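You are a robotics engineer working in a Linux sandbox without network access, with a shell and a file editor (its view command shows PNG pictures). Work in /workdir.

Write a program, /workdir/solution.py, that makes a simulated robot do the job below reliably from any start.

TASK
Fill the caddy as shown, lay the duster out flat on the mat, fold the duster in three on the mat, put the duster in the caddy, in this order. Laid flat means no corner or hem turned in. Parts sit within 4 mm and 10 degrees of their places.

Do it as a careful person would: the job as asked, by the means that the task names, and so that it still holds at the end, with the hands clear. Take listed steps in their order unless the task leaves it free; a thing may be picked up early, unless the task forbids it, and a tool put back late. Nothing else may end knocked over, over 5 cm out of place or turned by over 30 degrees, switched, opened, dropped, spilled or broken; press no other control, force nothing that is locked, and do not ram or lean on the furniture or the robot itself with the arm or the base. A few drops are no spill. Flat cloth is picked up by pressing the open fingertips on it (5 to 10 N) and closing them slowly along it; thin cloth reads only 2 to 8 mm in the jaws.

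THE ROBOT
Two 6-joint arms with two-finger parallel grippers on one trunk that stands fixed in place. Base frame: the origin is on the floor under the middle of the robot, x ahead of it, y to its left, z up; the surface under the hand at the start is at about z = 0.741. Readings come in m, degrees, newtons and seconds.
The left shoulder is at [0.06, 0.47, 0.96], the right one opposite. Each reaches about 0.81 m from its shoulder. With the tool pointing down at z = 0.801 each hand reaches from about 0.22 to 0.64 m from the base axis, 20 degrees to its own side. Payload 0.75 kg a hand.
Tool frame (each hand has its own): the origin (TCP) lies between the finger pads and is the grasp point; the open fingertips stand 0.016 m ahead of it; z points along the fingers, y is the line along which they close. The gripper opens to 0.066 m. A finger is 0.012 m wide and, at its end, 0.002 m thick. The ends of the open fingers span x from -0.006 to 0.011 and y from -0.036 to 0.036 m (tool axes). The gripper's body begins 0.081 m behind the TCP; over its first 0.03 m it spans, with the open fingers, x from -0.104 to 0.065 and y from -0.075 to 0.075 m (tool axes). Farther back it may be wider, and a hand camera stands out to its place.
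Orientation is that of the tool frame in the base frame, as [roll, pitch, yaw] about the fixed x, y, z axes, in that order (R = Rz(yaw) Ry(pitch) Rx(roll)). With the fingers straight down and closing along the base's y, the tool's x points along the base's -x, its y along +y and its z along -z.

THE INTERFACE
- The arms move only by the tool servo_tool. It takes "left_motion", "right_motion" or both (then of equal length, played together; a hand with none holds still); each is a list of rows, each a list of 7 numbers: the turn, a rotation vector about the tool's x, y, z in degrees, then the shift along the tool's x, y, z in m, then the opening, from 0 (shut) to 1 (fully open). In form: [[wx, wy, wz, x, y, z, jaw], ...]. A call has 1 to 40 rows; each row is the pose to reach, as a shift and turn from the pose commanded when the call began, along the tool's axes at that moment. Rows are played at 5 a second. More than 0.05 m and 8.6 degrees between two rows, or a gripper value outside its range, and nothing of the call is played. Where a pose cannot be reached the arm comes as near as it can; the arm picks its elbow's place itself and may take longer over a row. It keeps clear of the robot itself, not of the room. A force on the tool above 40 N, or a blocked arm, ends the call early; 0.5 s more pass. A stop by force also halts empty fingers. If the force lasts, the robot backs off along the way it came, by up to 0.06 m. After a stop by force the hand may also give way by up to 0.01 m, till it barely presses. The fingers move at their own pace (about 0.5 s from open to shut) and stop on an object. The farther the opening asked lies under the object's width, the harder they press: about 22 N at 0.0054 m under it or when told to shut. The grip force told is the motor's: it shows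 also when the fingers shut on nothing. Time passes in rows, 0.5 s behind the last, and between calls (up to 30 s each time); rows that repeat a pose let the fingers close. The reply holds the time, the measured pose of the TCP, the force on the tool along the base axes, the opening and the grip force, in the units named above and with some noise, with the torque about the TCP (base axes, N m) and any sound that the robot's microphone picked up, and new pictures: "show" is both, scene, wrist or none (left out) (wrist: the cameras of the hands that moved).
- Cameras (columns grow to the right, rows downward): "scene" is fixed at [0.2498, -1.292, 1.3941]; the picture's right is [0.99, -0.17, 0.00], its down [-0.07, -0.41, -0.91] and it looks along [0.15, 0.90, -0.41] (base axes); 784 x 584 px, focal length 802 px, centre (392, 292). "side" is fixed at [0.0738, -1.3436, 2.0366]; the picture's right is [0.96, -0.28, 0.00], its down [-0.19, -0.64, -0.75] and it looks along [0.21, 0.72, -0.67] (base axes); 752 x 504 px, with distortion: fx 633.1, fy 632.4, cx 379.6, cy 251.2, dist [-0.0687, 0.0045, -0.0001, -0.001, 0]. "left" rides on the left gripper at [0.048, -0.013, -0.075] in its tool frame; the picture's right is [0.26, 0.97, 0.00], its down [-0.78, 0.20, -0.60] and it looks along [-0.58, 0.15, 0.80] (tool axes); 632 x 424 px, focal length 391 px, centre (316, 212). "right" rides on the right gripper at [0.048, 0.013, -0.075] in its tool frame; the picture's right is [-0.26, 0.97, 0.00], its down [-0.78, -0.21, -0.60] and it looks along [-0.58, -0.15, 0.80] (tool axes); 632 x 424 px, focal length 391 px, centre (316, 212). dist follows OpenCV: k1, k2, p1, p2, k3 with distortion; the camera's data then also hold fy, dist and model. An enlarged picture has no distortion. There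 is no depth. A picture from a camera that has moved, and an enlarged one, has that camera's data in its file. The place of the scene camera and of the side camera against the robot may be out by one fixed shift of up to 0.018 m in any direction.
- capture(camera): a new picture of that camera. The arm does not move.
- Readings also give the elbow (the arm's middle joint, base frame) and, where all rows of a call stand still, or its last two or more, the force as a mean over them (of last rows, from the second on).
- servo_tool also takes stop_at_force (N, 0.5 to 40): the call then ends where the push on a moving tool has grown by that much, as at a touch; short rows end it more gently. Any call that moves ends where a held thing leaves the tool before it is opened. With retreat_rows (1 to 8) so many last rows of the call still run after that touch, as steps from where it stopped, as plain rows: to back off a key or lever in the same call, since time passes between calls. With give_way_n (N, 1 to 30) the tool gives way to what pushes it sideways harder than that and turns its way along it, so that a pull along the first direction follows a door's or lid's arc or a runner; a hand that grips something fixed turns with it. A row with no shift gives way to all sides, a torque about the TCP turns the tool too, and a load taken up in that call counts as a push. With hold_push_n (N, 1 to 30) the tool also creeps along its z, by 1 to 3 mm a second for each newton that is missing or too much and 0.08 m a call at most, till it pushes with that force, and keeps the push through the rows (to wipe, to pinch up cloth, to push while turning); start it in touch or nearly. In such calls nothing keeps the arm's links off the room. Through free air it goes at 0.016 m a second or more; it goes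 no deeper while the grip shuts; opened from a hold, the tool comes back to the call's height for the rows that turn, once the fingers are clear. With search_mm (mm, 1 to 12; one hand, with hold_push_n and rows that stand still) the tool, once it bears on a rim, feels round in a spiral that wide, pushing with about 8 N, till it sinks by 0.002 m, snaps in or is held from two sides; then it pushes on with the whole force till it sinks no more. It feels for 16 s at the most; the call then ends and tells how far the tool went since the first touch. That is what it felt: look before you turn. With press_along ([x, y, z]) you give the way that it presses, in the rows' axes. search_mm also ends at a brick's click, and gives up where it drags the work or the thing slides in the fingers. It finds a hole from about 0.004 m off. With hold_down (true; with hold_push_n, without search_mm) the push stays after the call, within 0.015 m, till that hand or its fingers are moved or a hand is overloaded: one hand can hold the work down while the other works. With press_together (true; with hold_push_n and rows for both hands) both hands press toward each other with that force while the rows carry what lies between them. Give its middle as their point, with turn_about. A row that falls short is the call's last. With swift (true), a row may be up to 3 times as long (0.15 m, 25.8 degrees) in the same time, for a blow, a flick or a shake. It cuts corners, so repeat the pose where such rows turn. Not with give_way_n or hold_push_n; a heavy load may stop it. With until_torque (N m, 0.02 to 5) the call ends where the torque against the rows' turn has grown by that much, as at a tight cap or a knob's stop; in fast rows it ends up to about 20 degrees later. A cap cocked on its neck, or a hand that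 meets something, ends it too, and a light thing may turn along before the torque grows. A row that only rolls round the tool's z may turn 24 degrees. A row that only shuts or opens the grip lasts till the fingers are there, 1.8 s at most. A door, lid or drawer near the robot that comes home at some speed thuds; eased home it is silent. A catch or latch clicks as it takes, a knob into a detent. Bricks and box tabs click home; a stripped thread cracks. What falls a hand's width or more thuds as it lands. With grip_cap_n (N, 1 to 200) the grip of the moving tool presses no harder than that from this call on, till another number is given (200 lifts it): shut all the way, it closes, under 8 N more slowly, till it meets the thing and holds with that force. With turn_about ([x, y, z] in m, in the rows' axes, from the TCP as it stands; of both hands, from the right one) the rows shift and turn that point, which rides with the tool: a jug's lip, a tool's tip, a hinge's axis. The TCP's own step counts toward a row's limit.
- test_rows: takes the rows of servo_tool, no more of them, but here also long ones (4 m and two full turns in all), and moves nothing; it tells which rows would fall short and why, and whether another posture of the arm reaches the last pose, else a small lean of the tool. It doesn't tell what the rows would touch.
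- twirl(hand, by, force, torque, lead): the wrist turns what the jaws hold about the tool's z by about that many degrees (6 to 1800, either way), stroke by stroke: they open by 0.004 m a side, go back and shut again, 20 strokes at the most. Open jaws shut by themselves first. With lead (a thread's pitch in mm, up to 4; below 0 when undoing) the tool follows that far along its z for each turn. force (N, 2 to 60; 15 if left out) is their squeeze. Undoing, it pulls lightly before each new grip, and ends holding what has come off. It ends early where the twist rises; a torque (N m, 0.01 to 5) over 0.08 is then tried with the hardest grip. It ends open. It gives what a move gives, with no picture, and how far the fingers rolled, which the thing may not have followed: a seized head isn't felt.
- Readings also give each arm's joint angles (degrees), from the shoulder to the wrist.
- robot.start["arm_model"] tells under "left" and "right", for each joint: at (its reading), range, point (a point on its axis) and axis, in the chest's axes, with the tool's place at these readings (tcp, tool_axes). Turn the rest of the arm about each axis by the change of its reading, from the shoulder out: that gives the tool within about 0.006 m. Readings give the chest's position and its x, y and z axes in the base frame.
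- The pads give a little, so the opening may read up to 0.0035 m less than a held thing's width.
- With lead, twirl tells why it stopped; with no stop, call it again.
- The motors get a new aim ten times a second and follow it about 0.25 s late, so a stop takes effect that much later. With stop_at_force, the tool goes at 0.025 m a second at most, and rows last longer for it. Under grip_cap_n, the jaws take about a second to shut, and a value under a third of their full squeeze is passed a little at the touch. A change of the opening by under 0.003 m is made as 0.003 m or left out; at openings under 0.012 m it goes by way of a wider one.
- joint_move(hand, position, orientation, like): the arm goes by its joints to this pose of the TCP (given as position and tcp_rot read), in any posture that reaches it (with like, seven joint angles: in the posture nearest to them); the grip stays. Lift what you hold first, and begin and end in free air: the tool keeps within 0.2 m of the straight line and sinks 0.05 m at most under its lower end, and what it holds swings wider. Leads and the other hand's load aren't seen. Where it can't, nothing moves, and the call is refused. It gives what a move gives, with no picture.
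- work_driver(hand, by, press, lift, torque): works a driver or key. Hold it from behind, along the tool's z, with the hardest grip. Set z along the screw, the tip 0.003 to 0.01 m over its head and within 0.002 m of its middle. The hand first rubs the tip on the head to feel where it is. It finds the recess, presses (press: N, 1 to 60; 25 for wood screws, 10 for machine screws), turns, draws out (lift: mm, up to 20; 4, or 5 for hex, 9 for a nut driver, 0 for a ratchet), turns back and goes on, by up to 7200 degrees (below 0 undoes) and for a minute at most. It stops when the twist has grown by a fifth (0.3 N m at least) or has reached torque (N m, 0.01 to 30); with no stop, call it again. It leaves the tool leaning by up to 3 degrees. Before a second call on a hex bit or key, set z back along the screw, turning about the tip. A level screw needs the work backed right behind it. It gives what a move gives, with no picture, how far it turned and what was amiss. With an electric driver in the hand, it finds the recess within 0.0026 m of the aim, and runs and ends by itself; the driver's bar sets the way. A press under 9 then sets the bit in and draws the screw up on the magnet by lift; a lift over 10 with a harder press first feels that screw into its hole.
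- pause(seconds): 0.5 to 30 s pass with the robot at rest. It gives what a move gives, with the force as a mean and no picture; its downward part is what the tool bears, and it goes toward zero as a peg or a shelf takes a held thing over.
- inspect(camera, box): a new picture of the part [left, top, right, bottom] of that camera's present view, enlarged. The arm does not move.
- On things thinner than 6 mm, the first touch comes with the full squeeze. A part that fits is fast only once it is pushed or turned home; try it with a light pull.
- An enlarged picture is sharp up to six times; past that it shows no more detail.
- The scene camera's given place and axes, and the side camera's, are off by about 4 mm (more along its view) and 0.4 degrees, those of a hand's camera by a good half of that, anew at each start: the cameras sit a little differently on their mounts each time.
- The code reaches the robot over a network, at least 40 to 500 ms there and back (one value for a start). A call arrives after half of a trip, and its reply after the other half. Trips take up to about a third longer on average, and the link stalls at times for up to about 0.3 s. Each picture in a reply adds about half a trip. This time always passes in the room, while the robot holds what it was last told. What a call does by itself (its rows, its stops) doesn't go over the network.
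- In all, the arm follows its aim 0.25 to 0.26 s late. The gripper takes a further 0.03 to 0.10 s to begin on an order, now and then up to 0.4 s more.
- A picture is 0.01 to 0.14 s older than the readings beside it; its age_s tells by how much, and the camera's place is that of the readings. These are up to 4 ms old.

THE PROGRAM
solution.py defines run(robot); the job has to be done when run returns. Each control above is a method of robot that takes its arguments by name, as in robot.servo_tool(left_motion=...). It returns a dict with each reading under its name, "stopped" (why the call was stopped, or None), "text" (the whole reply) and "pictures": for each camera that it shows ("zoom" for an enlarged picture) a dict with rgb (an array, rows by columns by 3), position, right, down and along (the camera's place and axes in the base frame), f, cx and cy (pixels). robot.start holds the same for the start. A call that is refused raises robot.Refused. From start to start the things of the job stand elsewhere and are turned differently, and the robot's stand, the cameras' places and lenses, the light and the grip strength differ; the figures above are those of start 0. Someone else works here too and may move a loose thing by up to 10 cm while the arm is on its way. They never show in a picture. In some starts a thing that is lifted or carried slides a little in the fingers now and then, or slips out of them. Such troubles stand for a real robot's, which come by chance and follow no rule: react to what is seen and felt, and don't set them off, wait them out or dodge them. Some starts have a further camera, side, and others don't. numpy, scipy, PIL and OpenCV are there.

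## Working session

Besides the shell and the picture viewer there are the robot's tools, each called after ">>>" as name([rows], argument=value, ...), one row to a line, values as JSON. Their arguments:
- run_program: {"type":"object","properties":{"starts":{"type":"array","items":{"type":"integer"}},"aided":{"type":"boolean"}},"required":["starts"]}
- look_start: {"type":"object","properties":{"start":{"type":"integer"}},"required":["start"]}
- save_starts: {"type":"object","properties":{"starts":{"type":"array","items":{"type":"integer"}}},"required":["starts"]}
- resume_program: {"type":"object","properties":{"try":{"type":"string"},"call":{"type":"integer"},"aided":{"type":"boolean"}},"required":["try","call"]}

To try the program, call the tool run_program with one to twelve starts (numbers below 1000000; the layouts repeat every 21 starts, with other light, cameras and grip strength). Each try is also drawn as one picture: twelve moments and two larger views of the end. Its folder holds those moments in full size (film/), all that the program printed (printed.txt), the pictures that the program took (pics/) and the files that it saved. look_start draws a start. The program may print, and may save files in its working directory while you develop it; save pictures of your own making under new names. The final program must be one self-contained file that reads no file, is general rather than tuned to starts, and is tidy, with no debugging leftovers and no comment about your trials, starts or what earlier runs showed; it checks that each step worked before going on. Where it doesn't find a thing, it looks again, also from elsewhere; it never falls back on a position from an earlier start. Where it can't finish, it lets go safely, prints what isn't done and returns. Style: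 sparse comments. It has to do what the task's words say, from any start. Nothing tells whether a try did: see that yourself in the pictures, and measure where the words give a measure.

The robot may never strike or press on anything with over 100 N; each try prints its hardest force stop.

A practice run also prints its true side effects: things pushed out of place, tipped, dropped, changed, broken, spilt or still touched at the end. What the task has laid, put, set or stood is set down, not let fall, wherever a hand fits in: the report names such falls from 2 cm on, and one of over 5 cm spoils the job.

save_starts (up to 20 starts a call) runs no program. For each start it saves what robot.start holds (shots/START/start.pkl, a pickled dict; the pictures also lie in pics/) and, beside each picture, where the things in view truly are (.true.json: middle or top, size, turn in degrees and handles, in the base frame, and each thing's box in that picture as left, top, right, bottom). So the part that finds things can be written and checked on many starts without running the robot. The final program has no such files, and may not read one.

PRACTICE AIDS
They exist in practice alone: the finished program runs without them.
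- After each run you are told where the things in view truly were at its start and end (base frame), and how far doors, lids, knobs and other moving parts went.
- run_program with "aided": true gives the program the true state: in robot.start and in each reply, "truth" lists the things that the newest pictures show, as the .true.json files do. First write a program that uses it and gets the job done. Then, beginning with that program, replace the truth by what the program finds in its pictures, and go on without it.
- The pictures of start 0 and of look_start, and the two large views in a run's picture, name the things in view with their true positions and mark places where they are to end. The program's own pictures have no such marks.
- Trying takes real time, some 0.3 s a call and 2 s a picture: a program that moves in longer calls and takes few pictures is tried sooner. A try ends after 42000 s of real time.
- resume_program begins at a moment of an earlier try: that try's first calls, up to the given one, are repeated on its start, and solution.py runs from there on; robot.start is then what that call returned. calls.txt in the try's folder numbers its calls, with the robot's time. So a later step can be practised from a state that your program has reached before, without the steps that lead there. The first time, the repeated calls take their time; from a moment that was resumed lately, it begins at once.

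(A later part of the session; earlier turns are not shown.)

```bash
cd /workdir; python3 -c "
import pickle,json,glob
for i in range(40):
    s=pickle.load(open(f'shots/{i}/start.pkl','rb'))
    T={}
    for f in glob.glob(f'shots/{i}/pics/*.true.json'):
        for t in json.load(open(f))['things']:
            T[t['name']+('_top' if 'top' in t else '')]=t
    print('==',i,list(s['pictures']),s['pictures']['scene']['position'],s['pictures']['scene']['f'],s['left_position'],s['right_position'], s['chest position'])
    if i<23:
      for k,t in T.items():
        print('   ',k,{a:b for a,b in t.items() if a not in('name','box','tilt','own_corners')})
" > /tmp/all.txt; head -c 28000 /tmp/all.txt
```

```text
== 0 ['scene', 'right', 'left', 'side'] [ 0.2498 -1.292   1.3941] 802.3 [0.3285, 0.1338, 1.048] [0.2798, -0.0747, 1.0543] [-0.0001, 0.0, 0.96]
    caddy {'centre': [0.471, -0.412, 0.755], 'size': [0.204, 0.326, 0.03], 'yaw': -93.0, 'foot_top_z': [0.74, 0.77]}
    beeswax tin {'centre': [0.324, 0.375, 0.757], 'size': [0.046, 0.046, 0.034], 'yaw': -14.0, 'foot_top_z': [0.74, 0.774]}
    cork rubbing block {'centre': [0.424, 0.381, 0.758], 'size': [0.044, 0.024, 0.036], 'yaw': 55.0, 'foot_top_z': [0.74, 0.776]}
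    pale filler stick {'centre': [0.43, 0.326, 0.765], 'size': [0.016, 0.016, 0.05], 'yaw': -123.0, 'foot_top_z': [0.74, 0.79]}
    dark filler stick {'centre': [0.293, 0.109, 0.765], 'size': [0.016, 0.016, 0.05], 'yaw': 13.0, 'foot_top_z': [0.74, 0.79]}
    small oil bottle {'centre': [0.322, 0.284, 0.781], 'size': [0.03, 0.03, 0.083], 'yaw': -58.0, 'foot_top_z': [0.74, 0.823]}
    duster {'centre': [0.59, 0.303, 0.742], 'corners': [[0.44, 0.173, 0.744], [0.722, 0.158, 0.741], [0.733, 0.436, 0.743], [0.45, 0.453, 0.74]], 'top_z': 0.756, 'lies_open': 1.0}
    mat_top {'top': [0.49, -0.035, 0.743], 'size': [0.49, 0.36], 'yaw': -90.0}
    caddy_top {'top': [0.469, -0.444, 0.746], 'size': [0.126, 0.312], 'yaw': -93.0}
== 1 ['scene', 'right', 'left', 'side'] [ 0.0262 -0.8891  1.2214] 647.4 [0.432, 0.3196, 1.0262] [0.3375, -0.1081, 1.0284] [-0.0001, -0.0001, 0.9601]
    caddy {'centre': [0.428, -0.366, 0.755], 'size': [0.204, 0.326, 0.03], 'yaw': -91.0, 'foot_top_z': [0.74, 0.77]}
    beeswax tin {'centre': [0.372, 0.317, 0.757], 'size': [0.046, 0.046, 0.034], 'yaw': -152.0, 'foot_top_z': [0.74, 0.774]}
    cork rubbing block {'centre': [0.358, 0.399, 0.758], 'size': [0.044, 0.024, 0.036], 'yaw': 89.0, 'foot_top_z': [0.74, 0.776]}
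    pale filler stick {'centre': [0.317, 0.439, 0.765], 'size': [0.016, 0.016, 0.05], 'yaw': 110.0, 'foot_top_z': [0.74, 0.79]}
    dark filler stick {'centre': [0.273, 0.319, 0.765], 'size': [0.016, 0.016, 0.05], 'yaw': -7.0, 'foot_top_z': [0.74, 0.79]}
    small oil bottle {'centre': [0.281, 0.382, 0.781], 'size': [0.03, 0.03, 0.083], 'yaw': -141.0, 'foot_top_z': [0.74, 0.823]}
    duster {'centre': [0.534, 0.378, 0.752], 'corners': [[0.413, 0.481, 0.741], [0.462, 0.261, 0.746], [0.633, 0.311, 0.742], [0.626, 0.48, 0.742]], 'top_z': 0.786, 'lies_open': 0.51}
    mat_top {'top': [0.44, 0.015, 0.743], 'size': [0.49, 0.36], 'yaw': -90.0}
    caddy_top {'top': [0.428, -0.398, 0.746], 'size': [0.126, 0.312], 'yaw': -91.0}
    leaflet {'centre': [0.769, 0.22, 0.873], 'size': [0.42, 0.193, 0.265], 'yaw': -90.0, 'foot_top_z': [0.74, 1.005]}
== 2 ['scene', 'right', 'left', 'side'] [ 0.0922 -0.9093  1.1999] 658.6 [0.4117, 0.3221, 1.068] [0.3395, -0.0992, 1.0076] [-0.0, 0.0002, 0.9599]
    caddy {'centre': [0.431, -0.354, 0.755], 'size': [0.204, 0.326, 0.03], 'yaw': -91.0, 'foot_top_z': [0.74, 0.77]}
    beeswax tin {'centre': [0.295, 0.369, 0.757], 'size': [0.046, 0.046, 0.034], 'yaw': -100.0, 'foot_top_z': [0.74, 0.774]}
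    cork rubbing block {'centre': [0.305, 0.453, 0.758], 'size': [0.044, 0.024, 0.036], 'yaw': -177.0, 'foot_top_z': [0.74, 0.776]}
    pale filler stick {'centre': [0.378, 0.318, 0.765], 'size': [0.016, 0.016, 0.05], 'yaw': 72.0, 'foot_top_z': [0.74, 0.79]}
    dark filler stick {'centre': [0.311, 0.298, 0.765], 'size': [0.016, 0.016, 0.05], 'yaw': 113.0, 'foot_top_z': [0.74, 0.79]}
    small oil bottle {'centre': [0.364, 0.408, 0.781], 'size': [0.03, 0.03, 0.083], 'yaw': 61.0, 'foot_top_z': [0.74, 0.823]}
    duster {'centre': [0.534, 0.378, 0.752], 'corners': [[0.413, 0.481, 0.741], [0.462, 0.26, 0.746], [0.633, 0.311, 0.742], [0.626, 0.48, 0.742]], 'top_z': 0.786, 'lies_open': 0.51}
    mat_top {'top': [0.44, 0.015, 0.743], 'size': [0.49, 0.36], 'yaw': -90.0}
    caddy_top {'top': [0.431, -0.386, 0.746], 'size': [0.126, 0.312], 'yaw': -91.0}
    leaflet {'centre': [0.769, 0.22, 0.873], 'size': [0.42, 0.193, 0.265], 'yaw': -90.0, 'foot_top_z': [0.74, 1.005]}
== 3 ['scene', 'right', 'left', 'side'] [0.1767 1.2611 1.1731] 802.3 [0.3517, 0.2271, 1.0442] [0.2794, -0.0781, 1.0709] [0.0, -0.0, 0.96]
    caddy {'centre': [0.425, -0.35, 0.755], 'size': [0.204, 0.326, 0.03], 'yaw': -87.0, 'foot_top_z': [0.74, 0.77]}
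    beeswax tin {'centre': [0.327, 0.356, 0.757], 'size': [0.046, 0.046, 0.034], 'yaw': -75.0, 'foot_top_z': [0.74, 0.774]}
    cork rubbing block {'centre': [0.395, 0.435, 0.758], 'size': [0.044, 0.024, 0.036], 'yaw': 137.0, 'foot_top_z': [0.74, 0.776]}
    pale filler stick {'centre': [0.427, 0.336, 0.765], 'size': [0.016, 0.016, 0.05], 'yaw': 91.0, 'foot_top_z': [0.74, 0.79]}
    dark filler stick {'centre': [0.429, 0.278, 0.765], 'size': [0.016, 0.016, 0.05], 'yaw': -4.0, 'foot_top_z': [0.74, 0.79]}
    small oil bottle {'centre': [0.274, 0.291, 0.781], 'size': [0.03, 0.03, 0.083], 'yaw': 145.0, 'foot_top_z': [0.74, 0.823]}
    duster {'centre': [0.534, 0.378, 0.752], 'corners': [[0.413, 0.481, 0.741], [0.462, 0.26, 0.746], [0.633, 0.311, 0.742], [0.626, 0.48, 0.742]], 'top_z': 0.786, 'lies_open': 0.51}
    mat_top {'top': [0.44, 0.015, 0.743], 'size': [0.49, 0.36], 'yaw': -90.0}
    caddy_top {'top': [0.427, -0.382, 0.746], 'size': [0.126, 0.312], 'yaw': -87.0}
== 4 ['scene', 'right', 'left', 'side'] [-0.2421 -0.6517  1.2353] 610.6 [0.3447, 0.3839, 1.0759] [0.3517, -0.037, 0.9998] [0.0002, 0.0001, 0.9599]
    caddy {'centre': [0.515, -0.253, 0.755], 'size': [0.204, 0.326, 0.03], 'yaw': -85.0, 'foot_top_z': [0.74, 0.77]}
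    beeswax tin {'centre': [0.365, 0.569, 0.757], 'size': [0.046, 0.046, 0.034], 'yaw': -173.0, 'foot_top_z': [0.74, 0.774]}
    cork rubbing block {'centre': [0.443, 0.508, 0.759], 'size': [0.044, 0.024, 0.036], 'yaw': -127.0, 'foot_top_z': [0.741, 0.777]}
    pale filler stick {'centre': [0.425, 0.432, 0.765], 'size': [0.016, 0.016, 0.05], 'yaw': 39.0, 'foot_top_z': [0.74, 0.79]}
    dark filler stick {'centre': [0.289, 0.3, 0.765], 'size': [0.016, 0.016, 0.05], 'yaw': -56.0, 'foot_top_z': [0.74, 0.79]}
    small oil bottle {'centre': [0.354, 0.451, 0.781], 'size': [0.03, 0.03, 0.083], 'yaw': 31.0, 'foot_top_z': [0.74, 0.823]}
    duster {'centre': [0.579, 0.453, 0.741], 'corners': [[0.43, 0.59, 0.741], [0.438, 0.312, 0.744], [0.721, 0.32, 0.741], [0.71, 0.599, 0.741]], 'top_z': 0.744, 'lies_open': 1.0}
    mat_top {'top': [0.49, 0.115, 0.743], 'size': [0.49, 0.36], 'yaw': -90.0}
    caddy_top {'top': [0.518, -0.285, 0.746], 'size': [0.126, 0.312], 'yaw': -85.0}
== 5 ['scene', 'right', 'left', 'side'] [ 0.0853 -0.9028  1.083 ] 802.3 [0.3664, 0.3154, 1.0264] [0.3525, -0.0299, 0.9935] [-0.0001, 0.0001, 0.9598]
    caddy {'centre': [0.456, -0.352, 0.755], 'size': [0.204, 0.326, 0.03], 'yaw': -90.0, 'foot_top_z': [0.74, 0.77]}
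    beeswax tin {'centre': [0.279, 0.394, 0.757], 'size': [0.046, 0.046, 0.034], 'yaw': -92.0, 'foot_top_z': [0.74, 0.774]}
    cork rubbing block {'centre': [0.391, 0.412, 0.758], 'size': [0.044, 0.024, 0.036], 'yaw': -155.0, 'foot_top_z': [0.74, 0.776]}
    pale filler stick {'centre': [0.341, 0.356, 0.765], 'size': [0.016, 0.016, 0.05], 'yaw': -103.0, 'foot_top_z': [0.74, 0.79]}
    dark filler stick {'centre': [0.368, 0.461, 0.765], 'size': [0.016, 0.016, 0.05], 'yaw': 94.0, 'foot_top_z': [0.74, 0.79]}
    small oil bottle {'centre': [0.395, 0.309, 0.781], 'size': [0.03, 0.03, 0.083], 'yaw': 165.0, 'foot_top_z': [0.74, 0.823]}
    duster {'centre': [0.539, 0.307, 0.743], 'corners': [[0.379, 0.205, 0.744], [0.656, 0.152, 0.741], [0.681, 0.429, 0.762], [0.41, 0.464, 0.741]], 'top_z': 0.762, 'lies_open': 0.98}
    mat_top {'top': [0.44, 0.015, 0.743], 'size': [0.49, 0.36], 'yaw': -90.0}
    caddy_top {'top': [0.456, -0.384, 0.746], 'size': [0.126, 0.312], 'yaw': -90.0}
== 6 ['scene', 'right', 'left', 'side'] [-0.0135  1.2244  1.3863] 802.3 [0.4038, 0.3447, 1.0827] [0.3475, -0.0684, 1.0074] [-0.0001, 0.0, 0.9599]
    caddy {'centre': [0.456, -0.354, 0.755], 'size': [0.204, 0.326, 0.03], 'yaw': -86.0, 'foot_top_z': [0.74, 0.77]}
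    beeswax tin {'centre': [0.359, 0.306, 0.757], 'size': [0.046, 0.046, 0.034], 'yaw': 98.0, 'foot_top_z': [0.74, 0.774]}
    cork rubbing block {'centre': [0.376, 0.382, 0.758], 'size': [0.044, 0.024, 0.036], 'yaw': -84.0, 'foot_top_z': [0.74, 0.776]}
    pale filler stick {'centre': [0.285, 0.343, 0.765], 'size': [0.016, 0.016, 0.05], 'yaw': -25.0, 'foot_top_z': [0.74, 0.79]}
    dark filler stick {'centre': [0.299, 0.466, 0.765], 'size': [0.016, 0.016, 0.05], 'yaw': -80.0, 'foot_top_z': [0.74, 0.79]}
    small oil bottle {'centre': [0.31, 0.399, 0.781], 'size': [0.03, 0.03, 0.083], 'yaw': 162.0, 'foot_top_z': [0.74, 0.823]}
    duster {'centre': [0.534, 0.378, 0.752], 'corners': [[0.413, 0.481, 0.741], [0.462, 0.26, 0.746], [0.633, 0.311, 0.742], [0.626, 0.48, 0.742]], 'top_z': 0.786, 'lies_open': 0.51}
    mat_top {'top': [0.44, 0.015, 0.743], 'size': [0.49, 0.36], 'yaw': -90.0}
    caddy_top {'top': [0.459, -0.386, 0.746], 'size': [0.126, 0.312], 'yaw': -86.0}
== 7 ['scene', 'right', 'left', 'side'] [ 0.2055 -0.9606  1.2595] 626.4 [0.3131, 0.1664, 1.0469] [0.3259, -0.1374, 0.9914] [-0.0, 0.0002, 0.9599]
    caddy {'centre': [0.496, -0.408, 0.755], 'size': [0.204, 0.326, 0.03], 'yaw': -93.0, 'foot_top_z': [0.74, 0.77]}
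    beeswax tin {'centre': [0.381, 0.387, 0.757], 'size': [0.046, 0.046, 0.034], 'yaw': -91.0, 'foot_top_z': [0.74, 0.774]}
    cork rubbing block {'centre': [0.36, 0.285, 0.758], 'size': [0.044, 0.024, 0.036], 'yaw': 118.0, 'foot_top_z': [0.74, 0.776]}
    pale filler stick {'centre': [0.292, 0.396, 0.765], 'size': [0.016, 0.016, 0.05], 'yaw': -84.0, 'foot_top_z': [0.74, 0.79]}
    dark filler stick {'centre': [0.29, 0.168, 0.765], 'size': [0.016, 0.016, 0.05], 'yaw': 0.0, 'foot_top_z': [0.74, 0.79]}
    small oil bottle {'centre': [0.432, 0.257, 0.781], 'size': [0.03, 0.03, 0.083], 'yaw': 108.0, 'foot_top_z': [0.74, 0.823]}
    duster {'centre': [0.586, 0.304, 0.741], 'corners': [[0.438, 0.447, 0.741], [0.442, 0.167, 0.744], [0.724, 0.168, 0.749], [0.72, 0.446, 0.741]], 'top_z': 0.753, 'lies_open': 1.0}
    mat_top {'top': [0.49, -0.035, 0.743], 'size': [0.49, 0.36], 'yaw': -90.0}
    caddy_top {'top': [0.494, -0.44, 0.746], 'size': [0.126, 0.312], 'yaw': -93.0}
== 8 ['scene', 'right', 'left', 'side'] [ 0.2373 -1.0312  1.2551] 694.8 [0.328, 0.1329, 1.011] [0.3294, -0.1295, 1.0436] [-0.0001, 0.0001, 0.9598]
    caddy {'centre': [0.505, -0.398, 0.755], 'size': [0.204, 0.326, 0.03], 'yaw': -86.0, 'foot_top_z': [0.74, 0.77]}
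    beeswax tin {'centre': [0.38, 0.347, 0.757], 'size': [0.046, 0.046, 0.034], 'yaw': 128.0, 'foot_top_z': [0.74, 0.774]}
    cork rubbing block {'centre': [0.432, 0.261, 0.758], 'size': [0.044, 0.024, 0.036], 'yaw': -134.0, 'foot_top_z': [0.74, 0.776]}
    pale filler stick {'centre': [0.302, 0.279, 0.765], 'size': [0.016, 0.016, 0.05], 'yaw': -65.0, 'foot_top_z': [0.74, 0.79]}
    dark filler stick {'centre': [0.29, 0.338, 0.765], 'size': [0.016, 0.016, 0.05], 'yaw': -124.0, 'foot_top_z': [0.74, 0.79]}
    small oil bottle {'centre': [0.353, 0.263, 0.781], 'size': [0.03, 0.03, 0.083], 'yaw': 6.0, 'foot_top_z': [0.74, 0.823]}
    duster {'centre': [0.589, 0.292, 0.742], 'corners': [[0.434, 0.176, 0.744], [0.714, 0.142, 0.741], [0.734, 0.42, 0.746], [0.454, 0.446, 0.741]], 'top_z': 0.756, 'lies_open': 1.0}
    mat_top {'top': [0.49, -0.035, 0.743], 'size': [0.49, 0.36], 'yaw': -90.0}
    caddy_top {'top': [0.507, -0.43, 0.746], 'size': [0.126, 0.312], 'yaw': -86.0}
== 9 ['scene', 'right', 'left', 'side'] [0.0562 1.1883 1.3939] 802.3 [0.3047, 0.1811, 1.0779] [0.2832, -0.0627, 1.0752] [-0.0002, -0.0002, 0.9599]
    caddy {'centre': [0.469, -0.357, 0.755], 'size': [0.204, 0.326, 0.03], 'yaw': -96.0, 'foot_top_z': [0.74, 0.77]}
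    beeswax tin {'centre': [0.363, 0.351, 0.757], 'size': [0.046, 0.046, 0.034], 'yaw': -88.0, 'foot_top_z': [0.74, 0.774]}
    cork rubbing block {'centre': [0.299, 0.421, 0.758], 'size': [0.044, 0.024, 0.036], 'yaw': -39.0, 'foot_top_z': [0.74, 0.776]}
    pale filler stick {'centre': [0.404, 0.404, 0.765], 'size': [0.016, 0.016, 0.05], 'yaw': -164.0, 'foot_top_z': [0.74, 0.79]}
    dark filler stick {'centre': [0.421, 0.344, 0.765], 'size': [0.016, 0.016, 0.05], 'yaw': 126.0, 'foot_top_z': [0.74, 0.79]}
    small oil bottle {'centre': [0.269, 0.334, 0.781], 'size': [0.03, 0.03, 0.083], 'yaw': -171.0, 'foot_top_z': [0.74, 0.823]}
    duster {'centre': [0.534, 0.378, 0.752], 'corners': [[0.413, 0.481, 0.741], [0.462, 0.26, 0.746], [0.633, 0.311, 0.742], [0.626, 0.48, 0.742]], 'top_z': 0.786, 'lies_open': 0.51}
    mat_top {'top': [0.44, 0.015, 0.743], 'size': [0.49, 0.36], 'yaw': -90.0}
    caddy_top {'top': [0.465, -0.389, 0.746], 'size': [0.126, 0.312], 'yaw': -96.0}
== 10 ['scene', 'right', 'left', 'side'] [0.3711 0.9225 1.3077] 705.1 [0.3762, 0.1828, 0.9877] [0.3315, -0.1249, 1.0554] [0.0, 0.0, 0.96]
    caddy {'centre': [0.491, -0.415, 0.755], 'size': [0.204, 0.326, 0.03], 'yaw': -93.0, 'foot_top_z': [0.74, 0.77]}
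    beeswax tin {'centre': [0.357, 0.339, 0.757], 'size': [0.046, 0.046, 0.034], 'yaw': -39.0, 'foot_top_z': [0.74, 0.774]}
    cork rubbing block {'centre': [0.437, 0.409, 0.758], 'size': [0.044, 0.024, 0.036], 'yaw': -91.0, 'foot_top_z': [0.74, 0.776]}
    pale filler stick {'centre': [0.471, 0.301, 0.765], 'size': [0.016, 0.016, 0.05], 'yaw': 141.0, 'foot_top_z': [0.74, 0.79]}
    dark filler stick {'centre': [0.31, 0.409, 0.765], 'size': [0.016, 0.016, 0.05], 'yaw': 54.0, 'foot_top_z': [0.74, 0.79]}
    small oil bottle {'centre': [0.364, 0.251, 0.781], 'size': [0.03, 0.03, 0.083], 'yaw': -138.0, 'foot_top_z': [0.74, 0.823]}
    duster {'centre': [0.584, 0.328, 0.752], 'corners': [[0.463, 0.431, 0.741], [0.512, 0.211, 0.746], [0.683, 0.261, 0.742], [0.676, 0.43, 0.742]], 'top_z': 0.786, 'lies_open': 0.51}
    mat_top {'top': [0.49, -0.035, 0.743], 'size': [0.49, 0.36], 'yaw': -90.0}
    caddy_top {'top': [0.489, -0.447, 0.746], 'size': [0.126, 0.312], 'yaw': -93.0}
== 11 ['scene', 'right', 'left', 'side'] [ 0.1237 -0.9575  1.1648] 802.3 [0.3071, 0.1764, 1.085] [0.3399, -0.0989, 1.033] [-0.0001, -0.0001, 0.96]
    caddy {'centre': [0.502, -0.407, 0.755], 'size': [0.204, 0.326, 0.03], 'yaw': -84.0, 'foot_top_z': [0.74, 0.77]}
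    beeswax tin {'centre': [0.369, 0.271, 0.757], 'size': [0.046, 0.046, 0.034], 'yaw': -166.0, 'foot_top_z': [0.74, 0.774]}
    cork rubbing block {'centre': [0.418, 0.341, 0.758], 'size': [0.044, 0.024, 0.036], 'yaw': -118.0, 'foot_top_z': [0.74, 0.776]}
    pale filler stick {'centre': [0.445, 0.255, 0.765], 'size': [0.016, 0.016, 0.05], 'yaw': 133.0, 'foot_top_z': [0.74, 0.79]}
    dark filler stick {'centre': [0.359, 0.367, 0.765], 'size': [0.016, 0.016, 0.05], 'yaw': 133.0, 'foot_top_z': [0.74, 0.79]}
    small oil bottle {'centre': [0.299, 0.284, 0.781], 'size': [0.03, 0.03, 0.083], 'yaw': 86.0, 'foot_top_z': [0.74, 0.823]}
    duster {'centre': [0.592, 0.266, 0.742], 'corners': [[0.438, 0.403, 0.741], [0.455, 0.122, 0.744], [0.729, 0.138, 0.758], [0.719, 0.414, 0.742]], 'top_z': 0.758, 'lies_open': 1.0}
    mat_top {'top': [0.49, -0.035, 0.743], 'size': [0.49, 0.36], 'yaw': -90.0}
    caddy_top {'top': [0.505, -0.439, 0.746], 'size': [0.126, 0.312], 'yaw': -84.0}
== 12 ['scene', 'right', 'left', 'side'] [ 0.0855 -0.9702  1.1476] 759.1 [0.3137, 0.1651, 1.0872] [0.2605, -0.1278, 1.0733] [0.0001, -0.0001, 0.9601]
    caddy {'centre': [0.506, -0.425, 0.755], 'size': [0.204, 0.326, 0.03], 'yaw': -90.0, 'foot_top_z': [0.74, 0.77]}
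    beeswax tin {'centre': [0.355, 0.363, 0.757], 'size': [0.046, 0.046, 0.034], 'yaw': 80.0, 'foot_top_z': [0.74, 0.774]}
    cork rubbing block {'centre': [0.468, 0.261, 0.758], 'size': [0.044, 0.024, 0.036], 'yaw': 168.0, 'foot_top_z': [0.74, 0.776]}
    pale filler stick {'centre': [0.414, 0.259, 0.765], 'size': [0.016, 0.016, 0.05], 'yaw': 51.0, 'foot_top_z': [0.74, 0.79]}
    dark filler stick {'centre': [0.309, 0.265, 0.765], 'size': [0.016, 0.016, 0.05], 'yaw': -168.0, 'foot_top_z': [0.74, 0.79]}
    small oil bottle {'centre': [0.43, 0.333, 0.781], 'size': [0.03, 0.03, 0.083], 'yaw': 8.0, 'foot_top_z': [0.74, 0.823]}
    duster {'centre': [0.584, 0.328, 0.752], 'corners': [[0.463, 0.431, 0.741], [0.512, 0.21, 0.746], [0.683, 0.261, 0.742], [0.676, 0.43, 0.742]], 'top_z': 0.786, 'lies_open': 0.51}
    mat_top {'top': [0.49, -0.035, 0.743], 'size': [0.49, 0.36], 'yaw': -90.0}
    caddy_top {'top': [0.506, -0.457, 0.746], 'size': [0.126, 0.312], 'yaw': -90.0}
== 13 ['scene', 'right', 'left', 'side'] [ 0.1149 -0.9942  1.2206] 799.1 [0.3312, 0.1253, 1.0145] [0.3877, -0.1564, 0.9777] [-0.0002, 0.0001, 0.96]
    caddy {'centre': [0.518, -0.469, 0.755], 'size': [0.204, 0.326, 0.03], 'yaw': -88.0, 'foot_top_z': [0.74, 0.77]}
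    beeswax tin {'centre': [0.356, 0.32, 0.757], 'size': [0.046, 0.046, 0.034], 'yaw': 1.0, 'foot_top_z': [0.74, 0.774]}
    cork rubbing block {'centre': [0.456, 0.283, 0.758], 'size': [0.044, 0.024, 0.036], 'yaw': -113.0, 'foot_top_z': [0.74, 0.776]}
    pale filler stick {'centre': [0.45, 0.235, 0.765], 'size': [0.016, 0.016, 0.05], 'yaw': -1.0, 'foot_top_z': [0.74, 0.79]}
    dark filler stick {'centre': [0.341, 0.212, 0.765], 'size': [0.016, 0.016, 0.05], 'yaw': 40.0, 'foot_top_z': [0.74, 0.79]}
    small oil bottle {'centre': [0.404, 0.217, 0.781], 'size': [0.03, 0.03, 0.083], 'yaw': -17.0, 'foot_top_z': [0.74, 0.823]}
    duster {'centre': [0.584, 0.278, 0.752], 'corners': [[0.463, 0.381, 0.741], [0.512, 0.16, 0.746], [0.683, 0.211, 0.742], [0.676, 0.38, 0.742]], 'top_z': 0.786, 'lies_open': 0.51}
    mat_top {'top': [0.49, -0.085, 0.743], 'size': [0.49, 0.36], 'yaw': -90.0}
    caddy_top {'top': [0.52, -0.501, 0.746], 'size': [0.126, 0.312], 'yaw': -88.0}
== 14 ['scene', 'right', 'left', 'side'] [ 0.4131 -0.9169  1.0815] 710.0 [0.3889, 0.2754, 1.0253] [0.2818, -0.0692, 1.0833] [0.0, 0.0002, 0.96]
    caddy {'centre': [0.474, -0.299, 0.755], 'size': [0.204, 0.326, 0.03], 'yaw': -87.0, 'foot_top_z': [0.74, 0.77]}
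    beeswax tin {'centre': [0.358, 0.489, 0.757], 'size': [0.046, 0.046, 0.034], 'yaw': 173.0, 'foot_top_z': [0.74, 0.774]}
    cork rubbing block {'centre': [0.342, 0.376, 0.758], 'size': [0.044, 0.024, 0.036], 'yaw': 51.0, 'foot_top_z': [0.74, 0.776]}
    pale filler stick {'centre': [0.287, 0.411, 0.765], 'size': [0.016, 0.016, 0.05], 'yaw': 59.0, 'foot_top_z': [0.74, 0.79]}
    dark filler stick {'centre': [0.409, 0.349, 0.765], 'size': [0.016, 0.016, 0.05], 'yaw': 46.0, 'foot_top_z': [0.74, 0.79]}
    small oil bottle {'centre': [0.467, 0.378, 0.782], 'size': [0.03, 0.03, 0.083], 'yaw': 31.0, 'foot_top_z': [0.74, 0.824]}
    duster {'centre': [0.58, 0.361, 0.742], 'corners': [[0.425, 0.493, 0.741], [0.446, 0.22, 0.745], [0.727, 0.233, 0.744], [0.705, 0.508, 0.741]], 'top_z': 0.748, 'lies_open': 1.0}
    mat_top {'top': [0.49, 0.065, 0.743], 'size': [0.49, 0.36], 'yaw': -90.0}
    caddy_top {'top': [0.476, -0.331, 0.746], 'size': [0.126, 0.312], 'yaw': -87.0}
== 15 ['scene', 'right', 'left', 'side'] [0.1079 1.1988 1.3944] 802.3 [0.2647, 0.1196, 1.0741] [0.3429, -0.0869, 0.9931] [0.0002, 0.0001, 0.96]
    caddy {'centre': [0.523, -0.412, 0.755], 'size': [0.204, 0.326, 0.03], 'yaw': -88.0, 'foot_top_z': [0.74, 0.77]}
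    beeswax tin {'centre': [0.315, 0.243, 0.757], 'size': [0.046, 0.046, 0.034], 'yaw': 66.0, 'foot_top_z': [0.74, 0.774]}
    cork rubbing block {'centre': [0.401, 0.4, 0.758], 'size': [0.044, 0.024, 0.036], 'yaw': 92.0, 'foot_top_z': [0.74, 0.776]}
    pale filler stick {'centre': [0.412, 0.272, 0.765], 'size': [0.016, 0.016, 0.05], 'yaw': 22.0, 'foot_top_z': [0.74, 0.79]}
    dark filler stick {'centre': [0.291, 0.318, 0.765], 'size': [0.016, 0.016, 0.05], 'yaw': -12.0, 'foot_top_z': [0.74, 0.79]}
    small oil bottle {'centre': [0.352, 0.32, 0.781], 'size': [0.03, 0.03, 0.083], 'yaw': -61.0, 'foot_top_z': [0.74, 0.823]}
    duster {'centre': [0.584, 0.328, 0.752], 'corners': [[0.463, 0.431, 0.741], [0.512, 0.21, 0.746], [0.683, 0.261, 0.742], [0.676, 0.43, 0.742]], 'top_z': 0.786, 'lies_open': 0.51}
    mat_top {'top': [0.49, -0.035, 0.743], 'size': [0.49, 0.36], 'yaw': -90.0}
    caddy_top {'top': [0.524, -0.444, 0.746], 'size': [0.126, 0.312], 'yaw': -88.0}
== 16 ['scene', 'right', 'left', 'side'] [ 0.4179 -0.8682  1.2147] 707.1 [0.459, 0.3585, 0.9806] [0.2838, -0.0575, 1.0806] [0.0, -0.0, 0.9601]
    caddy {'centre': [0.535, -0.302, 0.755], 'size': [0.204, 0.326, 0.03], 'yaw': -85.0, 'foot_top_z': [0.74, 0.77]}
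    beeswax tin {'centre': [0.497, 0.37, 0.757], 'size': [0.046, 0.046, 0.034], 'yaw': 126.0, 'foot_top_z': [0.74, 0.774]}
    cork rubbing block {'centre': [0.456, 0.465, 0.758], 'size': [0.044, 0.024, 0.036], 'yaw': -60.0, 'foot_top_z': [0.74, 0.776]}
    pale filler stick {'centre': [0.392, 0.466, 0.765], 'size': [0.016, 0.016, 0.05], 'yaw': 135.0, 'foot_top_z': [0.74, 0.79]}
    dark filler stick {'centre': [0.411, 0.355, 0.765], 'size': [0.016, 0.016, 0.05], 'yaw': -60.0, 'foot_top_z': [0.74, 0.79]}
    small oil bottle {'centre': [0.369, 0.41, 0.781], 'size': [0.03, 0.03, 0.083], 'yaw': -8.0, 'foot_top_z': [0.74, 0.823]}
    duster {'centre': [0.634, 0.428, 0.752], 'corners': [[0.513, 0.531, 0.741], [0.562, 0.31, 0.746], [0.733, 0.361, 0.742], [0.726, 0.53, 0.742]], 'top_z': 0.786, 'lies_open': 0.51}
    mat_top {'top': [0.54, 0.065, 0.743], 'size': [0.49, 0.36], 'yaw': -90.0}
    caddy_top {'top': [0.538, -0.334, 0.746], 'size': [0.126, 0.312], 'yaw': -85.0}
    leaflet {'centre': [0.869, 0.27, 0.873], 'size': [0.42, 0.193, 0.265], 'yaw': -90.0, 'foot_top_z': [0.74, 1.005]}
== 17 ['scene', 'right', 'left', 'side'] [ 0.0268 -0.861   1.2548] 644.1 [0.3567, 0.2184, 1.0047] [0.3331, -0.1205, 0.9951] [0.0001, -0.0001, 0.9601]
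    caddy {'centre': [0.494, -0.401, 0.755], 'size': [0.204, 0.326, 0.03], 'yaw': -89.0, 'foot_top_z': [0.74, 0.77]}
    beeswax tin {'centre': [0.312, 0.356, 0.757], 'size': [0.046, 0.046, 0.034], 'yaw': 91.0, 'foot_top_z': [0.74, 0.774]}
    cork rubbing block {'centre': [0.38, 0.299, 0.758], 'size': [0.044, 0.024, 0.036], 'yaw': -93.0, 'foot_top_z': [0.74, 0.776]}
    pale filler stick {'centre': [0.296, 0.048, 0.765], 'size': [0.016, 0.016, 0.05], 'yaw': 66.0, 'foot_top_z': [0.74, 0.79]}
    dark filler stick {'centre': [0.388, 0.412, 0.765], 'size': [0.016, 0.016, 0.05], 'yaw': -123.0, 'foot_top_z': [0.74, 0.79]}
    small oil bottle {'centre': [0.438, 0.292, 0.781], 'size': [0.03, 0.03, 0.083], 'yaw': 58.0, 'foot_top_z': [0.74, 0.823]}
    duster {'centre': [0.589, 0.278, 0.742], 'corners': [[0.438, 0.409, 0.741], [0.449, 0.142, 0.744], [0.726, 0.147, 0.754], [0.716, 0.425, 0.741]], 'top_z': 0.754, 'lies_open': 1.0}
    mat_top {'top': [0.49, -0.035, 0.743], 'size': [0.49, 0.36], 'yaw': -90.0}
    caddy_top {'top': [0.495, -0.433, 0.746], 'size': [0.126, 0.312], 'yaw': -89.0}
== 18 ['scene', 'right', 'left', 'side'] [ 0.0158 -1.2212  1.4156] 802.3 [0.3064, 0.1781, 1.0656] [0.3416, -0.0928, 1.0297] [-0.0001, 0.0001, 0.96]
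    caddy {'centre': [0.507, -0.416, 0.755], 'size': [0.204, 0.326, 0.03], 'yaw': -91.0, 'foot_top_z': [0.74, 0.77]}
    beeswax tin {'centre': [0.449, 0.296, 0.757], 'size': [0.046, 0.046, 0.034], 'yaw': 118.0, 'foot_top_z': [0.74, 0.774]}
    cork rubbing block {'centre': [0.337, 0.372, 0.758], 'size': [0.044, 0.024, 0.036], 'yaw': -78.0, 'foot_top_z': [0.74, 0.776]}
    pale filler stick {'centre': [0.37, 0.242, 0.765], 'size': [0.016, 0.016, 0.05], 'yaw': -157.0, 'foot_top_z': [0.74, 0.79]}
    dark filler stick {'centre': [0.363, 0.296, 0.765], 'size': [0.016, 0.016, 0.05], 'yaw': -167.0, 'foot_top_z': [0.74, 0.79]}
    small oil bottle {'centre': [0.31, 0.281, 0.781], 'size': [0.03, 0.03, 0.083], 'yaw': -166.0, 'foot_top_z': [0.74, 0.823]}
    duster {'centre': [0.592, 0.274, 0.743], 'corners': [[0.444, 0.41, 0.742], [0.444, 0.143, 0.744], [0.724, 0.134, 0.749], [0.726, 0.415, 0.748]], 'top_z': 0.774, 'lies_open': 0.98}
    mat_top {'top': [0.49, -0.035, 0.743], 'size': [0.49, 0.36], 'yaw': -90.0}
    caddy_top {'top': [0.507, -0.448, 0.746], 'size': [0.126, 0.312], 'yaw': -91.0}
== 19 ['scene', 'right', 'left', 'side'] [ 0.3121 -1.0376  1.0773] 721.2 [0.3208, 0.1506, 1.0279] [0.3329, -0.1216, 0.9838] [-0.0001, 0.0001, 0.9598]
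    caddy {'centre': [0.525, -0.418, 0.755], 'size': [0.204, 0.326, 0.03], 'yaw': -90.0, 'foot_top_z': [0.74, 0.77]}
    beeswax tin {'centre': [0.372, 0.385, 0.757], 'size': [0.046, 0.046, 0.034], 'yaw': 88.0, 'foot_top_z': [0.74, 0.774]}
    cork rubbing block {'centre': [0.409, 0.317, 0.758], 'size': [0.044, 0.024, 0.036], 'yaw': 162.0, 'foot_top_z': [0.74, 0.776]}
    pale filler stick {'centre': [0.292, 0.088, 0.765], 'size': [0.016, 0.016, 0.05], 'yaw': -67.0, 'foot_top_z': [0.74, 0.79]}
    dark filler stick {'centre': [0.307, 0.228, 0.765], 'size': [0.016, 0.016, 0.05], 'yaw': 31.0, 'foot_top_z': [0.74, 0.79]}
    small oil bottle {'centre': [0.351, 0.305, 0.781], 'size': [0.03, 0.03, 0.083], 'yaw': 4.0, 'foot_top_z': [0.74, 0.823]}
    duster {'centre': [0.579, 0.309, 0.741], 'corners': [[0.43, 0.176, 0.744], [0.714, 0.167, 0.741], [0.718, 0.447, 0.741], [0.44, 0.455, 0.74]], 'top_z': 0.746, 'lies_open': 1.0}
    mat_top {'top': [0.49, -0.035, 0.743], 'size': [0.49, 0.36], 'yaw': -90.0}
    caddy_top {'top': [0.525, -0.45, 0.746], 'size': [0.126, 0.312], 'yaw': -90.0}
== 20 ['scene', 'right', 'left', 'side'] [-0.0964  1.0951  1.3168] 802.3 [0.3693, 0.1962, 1.0396] [0.3341, -0.1171, 1.0089] [0.0, -0.0001, 0.9601]
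    caddy {'centre': [0.496, -0.414, 0.755], 'size': [0.204, 0.326, 0.03], 'yaw': -91.0, 'foot_top_z': [0.74, 0.77]}
    beeswax tin {'centre': [0.309, 0.28, 0.757], 'size': [0.046, 0.046, 0.034], 'yaw': -20.0, 'foot_top_z': [0.74, 0.774]}
    cork rubbing block {'centre': [0.439, 0.361, 0.759], 'size': [0.044, 0.024, 0.036], 'yaw': -8.0, 'foot_top_z': [0.74, 0.778]}
    pale filler stick {'centre': [0.359, 0.349, 0.765], 'size': [0.016, 0.016, 0.05], 'yaw': 167.0, 'foot_top_z': [0.74, 0.79]}
    dark filler stick {'centre': [0.442, 0.309, 0.766], 'size': [0.016, 0.016, 0.05], 'yaw': -122.0, 'foot_top_z': [0.741, 0.791]}
    small oil bottle {'centre': [0.406, 0.236, 0.781], 'size': [0.03, 0.03, 0.083], 'yaw': -40.0, 'foot_top_z': [0.74, 0.823]}
    duster {'centre': [0.576, 0.289, 0.741], 'corners': [[0.43, 0.431, 0.741], [0.431, 0.157, 0.744], [0.712, 0.149, 0.741], [0.713, 0.429, 0.741]], 'top_z': 0.746, 'lies_open': 1.0}
    mat_top {'top': [0.49, -0.035, 0.743], 'size': [0.49, 0.36], 'yaw': -90.0}
    caddy_top {'top': [0.496, -0.446, 0.746], 'size': [0.126, 0.312], 'yaw': -91.0}
== 21 ['scene', 'right', 'left', 'side'] [0.0498 0.8188 1.2863] 763.4 [0.3138, 0.165, 1.0575] [0.3355, -0.1127, 1.0102] [0.0, -0.0001, 0.9598]
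    caddy {'centre': [0.471, -0.412, 0.755], 'size': [0.204, 0.326, 0.03], 'yaw': -93.0, 'foot_top_z': [0.74, 0.77]}
    beeswax tin {'centre': [0.324, 0.375, 0.757], 'size': [0.046, 0.046, 0.034], 'yaw': -14.0, 'foot_top_z': [0.74, 0.774]}
    cork rubbing block {'centre': [0.424, 0.381, 0.758], 'size': [0.044, 0.024, 0.036], 'yaw': 55.0, 'foot_top_z': [0.74, 0.776]}
    pale filler stick {'centre': [0.43, 0.326, 0.765], 'size': [0.016, 0.016, 0.05], 'yaw': -123.0, 'foot_top_z': [0.74, 0.79]}
    dark filler stick {'centre': [0.293, 0.109, 0.765], 'size': [0.016, 0.016, 0.05], 'yaw': 13.0, 'foot_top_z': [0.74, 0.79]}
    small oil bottle {'centre': [0.322, 0.284, 0.781], 'size': [0.03, 0.03, 0.083], 'yaw': -58.0, 'foot_top_z': [0.74, 0.823]}
    duster {'centre': [0.59, 0.303, 0.742], 'corners': [[0.44, 0.173, 0.744], [0.722, 0.158, 0.741], [0.733, 0.436, 0.743], [0.45, 0.453, 0.74]], 'top_z': 0.756, 'lies_open': 1.0}
    mat_top {'top': [0.49, -0.035, 0.743], 'size': [0.49, 0.36], 'yaw': -90.0}
    caddy_top {'top': [0.469, -0.444, 0.746], 'size': [0.126, 0.312], 'yaw': -93.0}
== 22 ['scene', 'right', 'left', 'side'] [-0.1565  1.1417  1.4586] 802.3 [0.3235, 0.2661, 1.0835] [0.2784, -0.0817, 1.0651] [0.0001, 0.0001, 0.96]
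    caddy {'centre': [0.428, -0.366, 0.755], 'size': [0.204, 0.326, 0.03], 'yaw': -91.0, 'foot_top_z': [0.74, 0.77]}
    beeswa
```

```bash
cd /workdir; mkdir -p v; python3 -c "
import cv2,numpy as np
for k in range(4):
    ims=[]
    for i in range(k*6,k*6+6):
        im=cv2.imread(f'shots/{i}/pics/000_scene.png'); im=cv2.resize(im,(660,492),interpolation=cv2.INTER_AREA)
        cv2.putText(im,str(i),(10,30),0,1,(0,0,255),2); ims.append(im)
    cv2.imwrite(f'v/scene{k}.jpg',np.vstack([np.hstack(ims[:3]),np.hstack(ims[3:])]))
"
```

```text
(no output)
```

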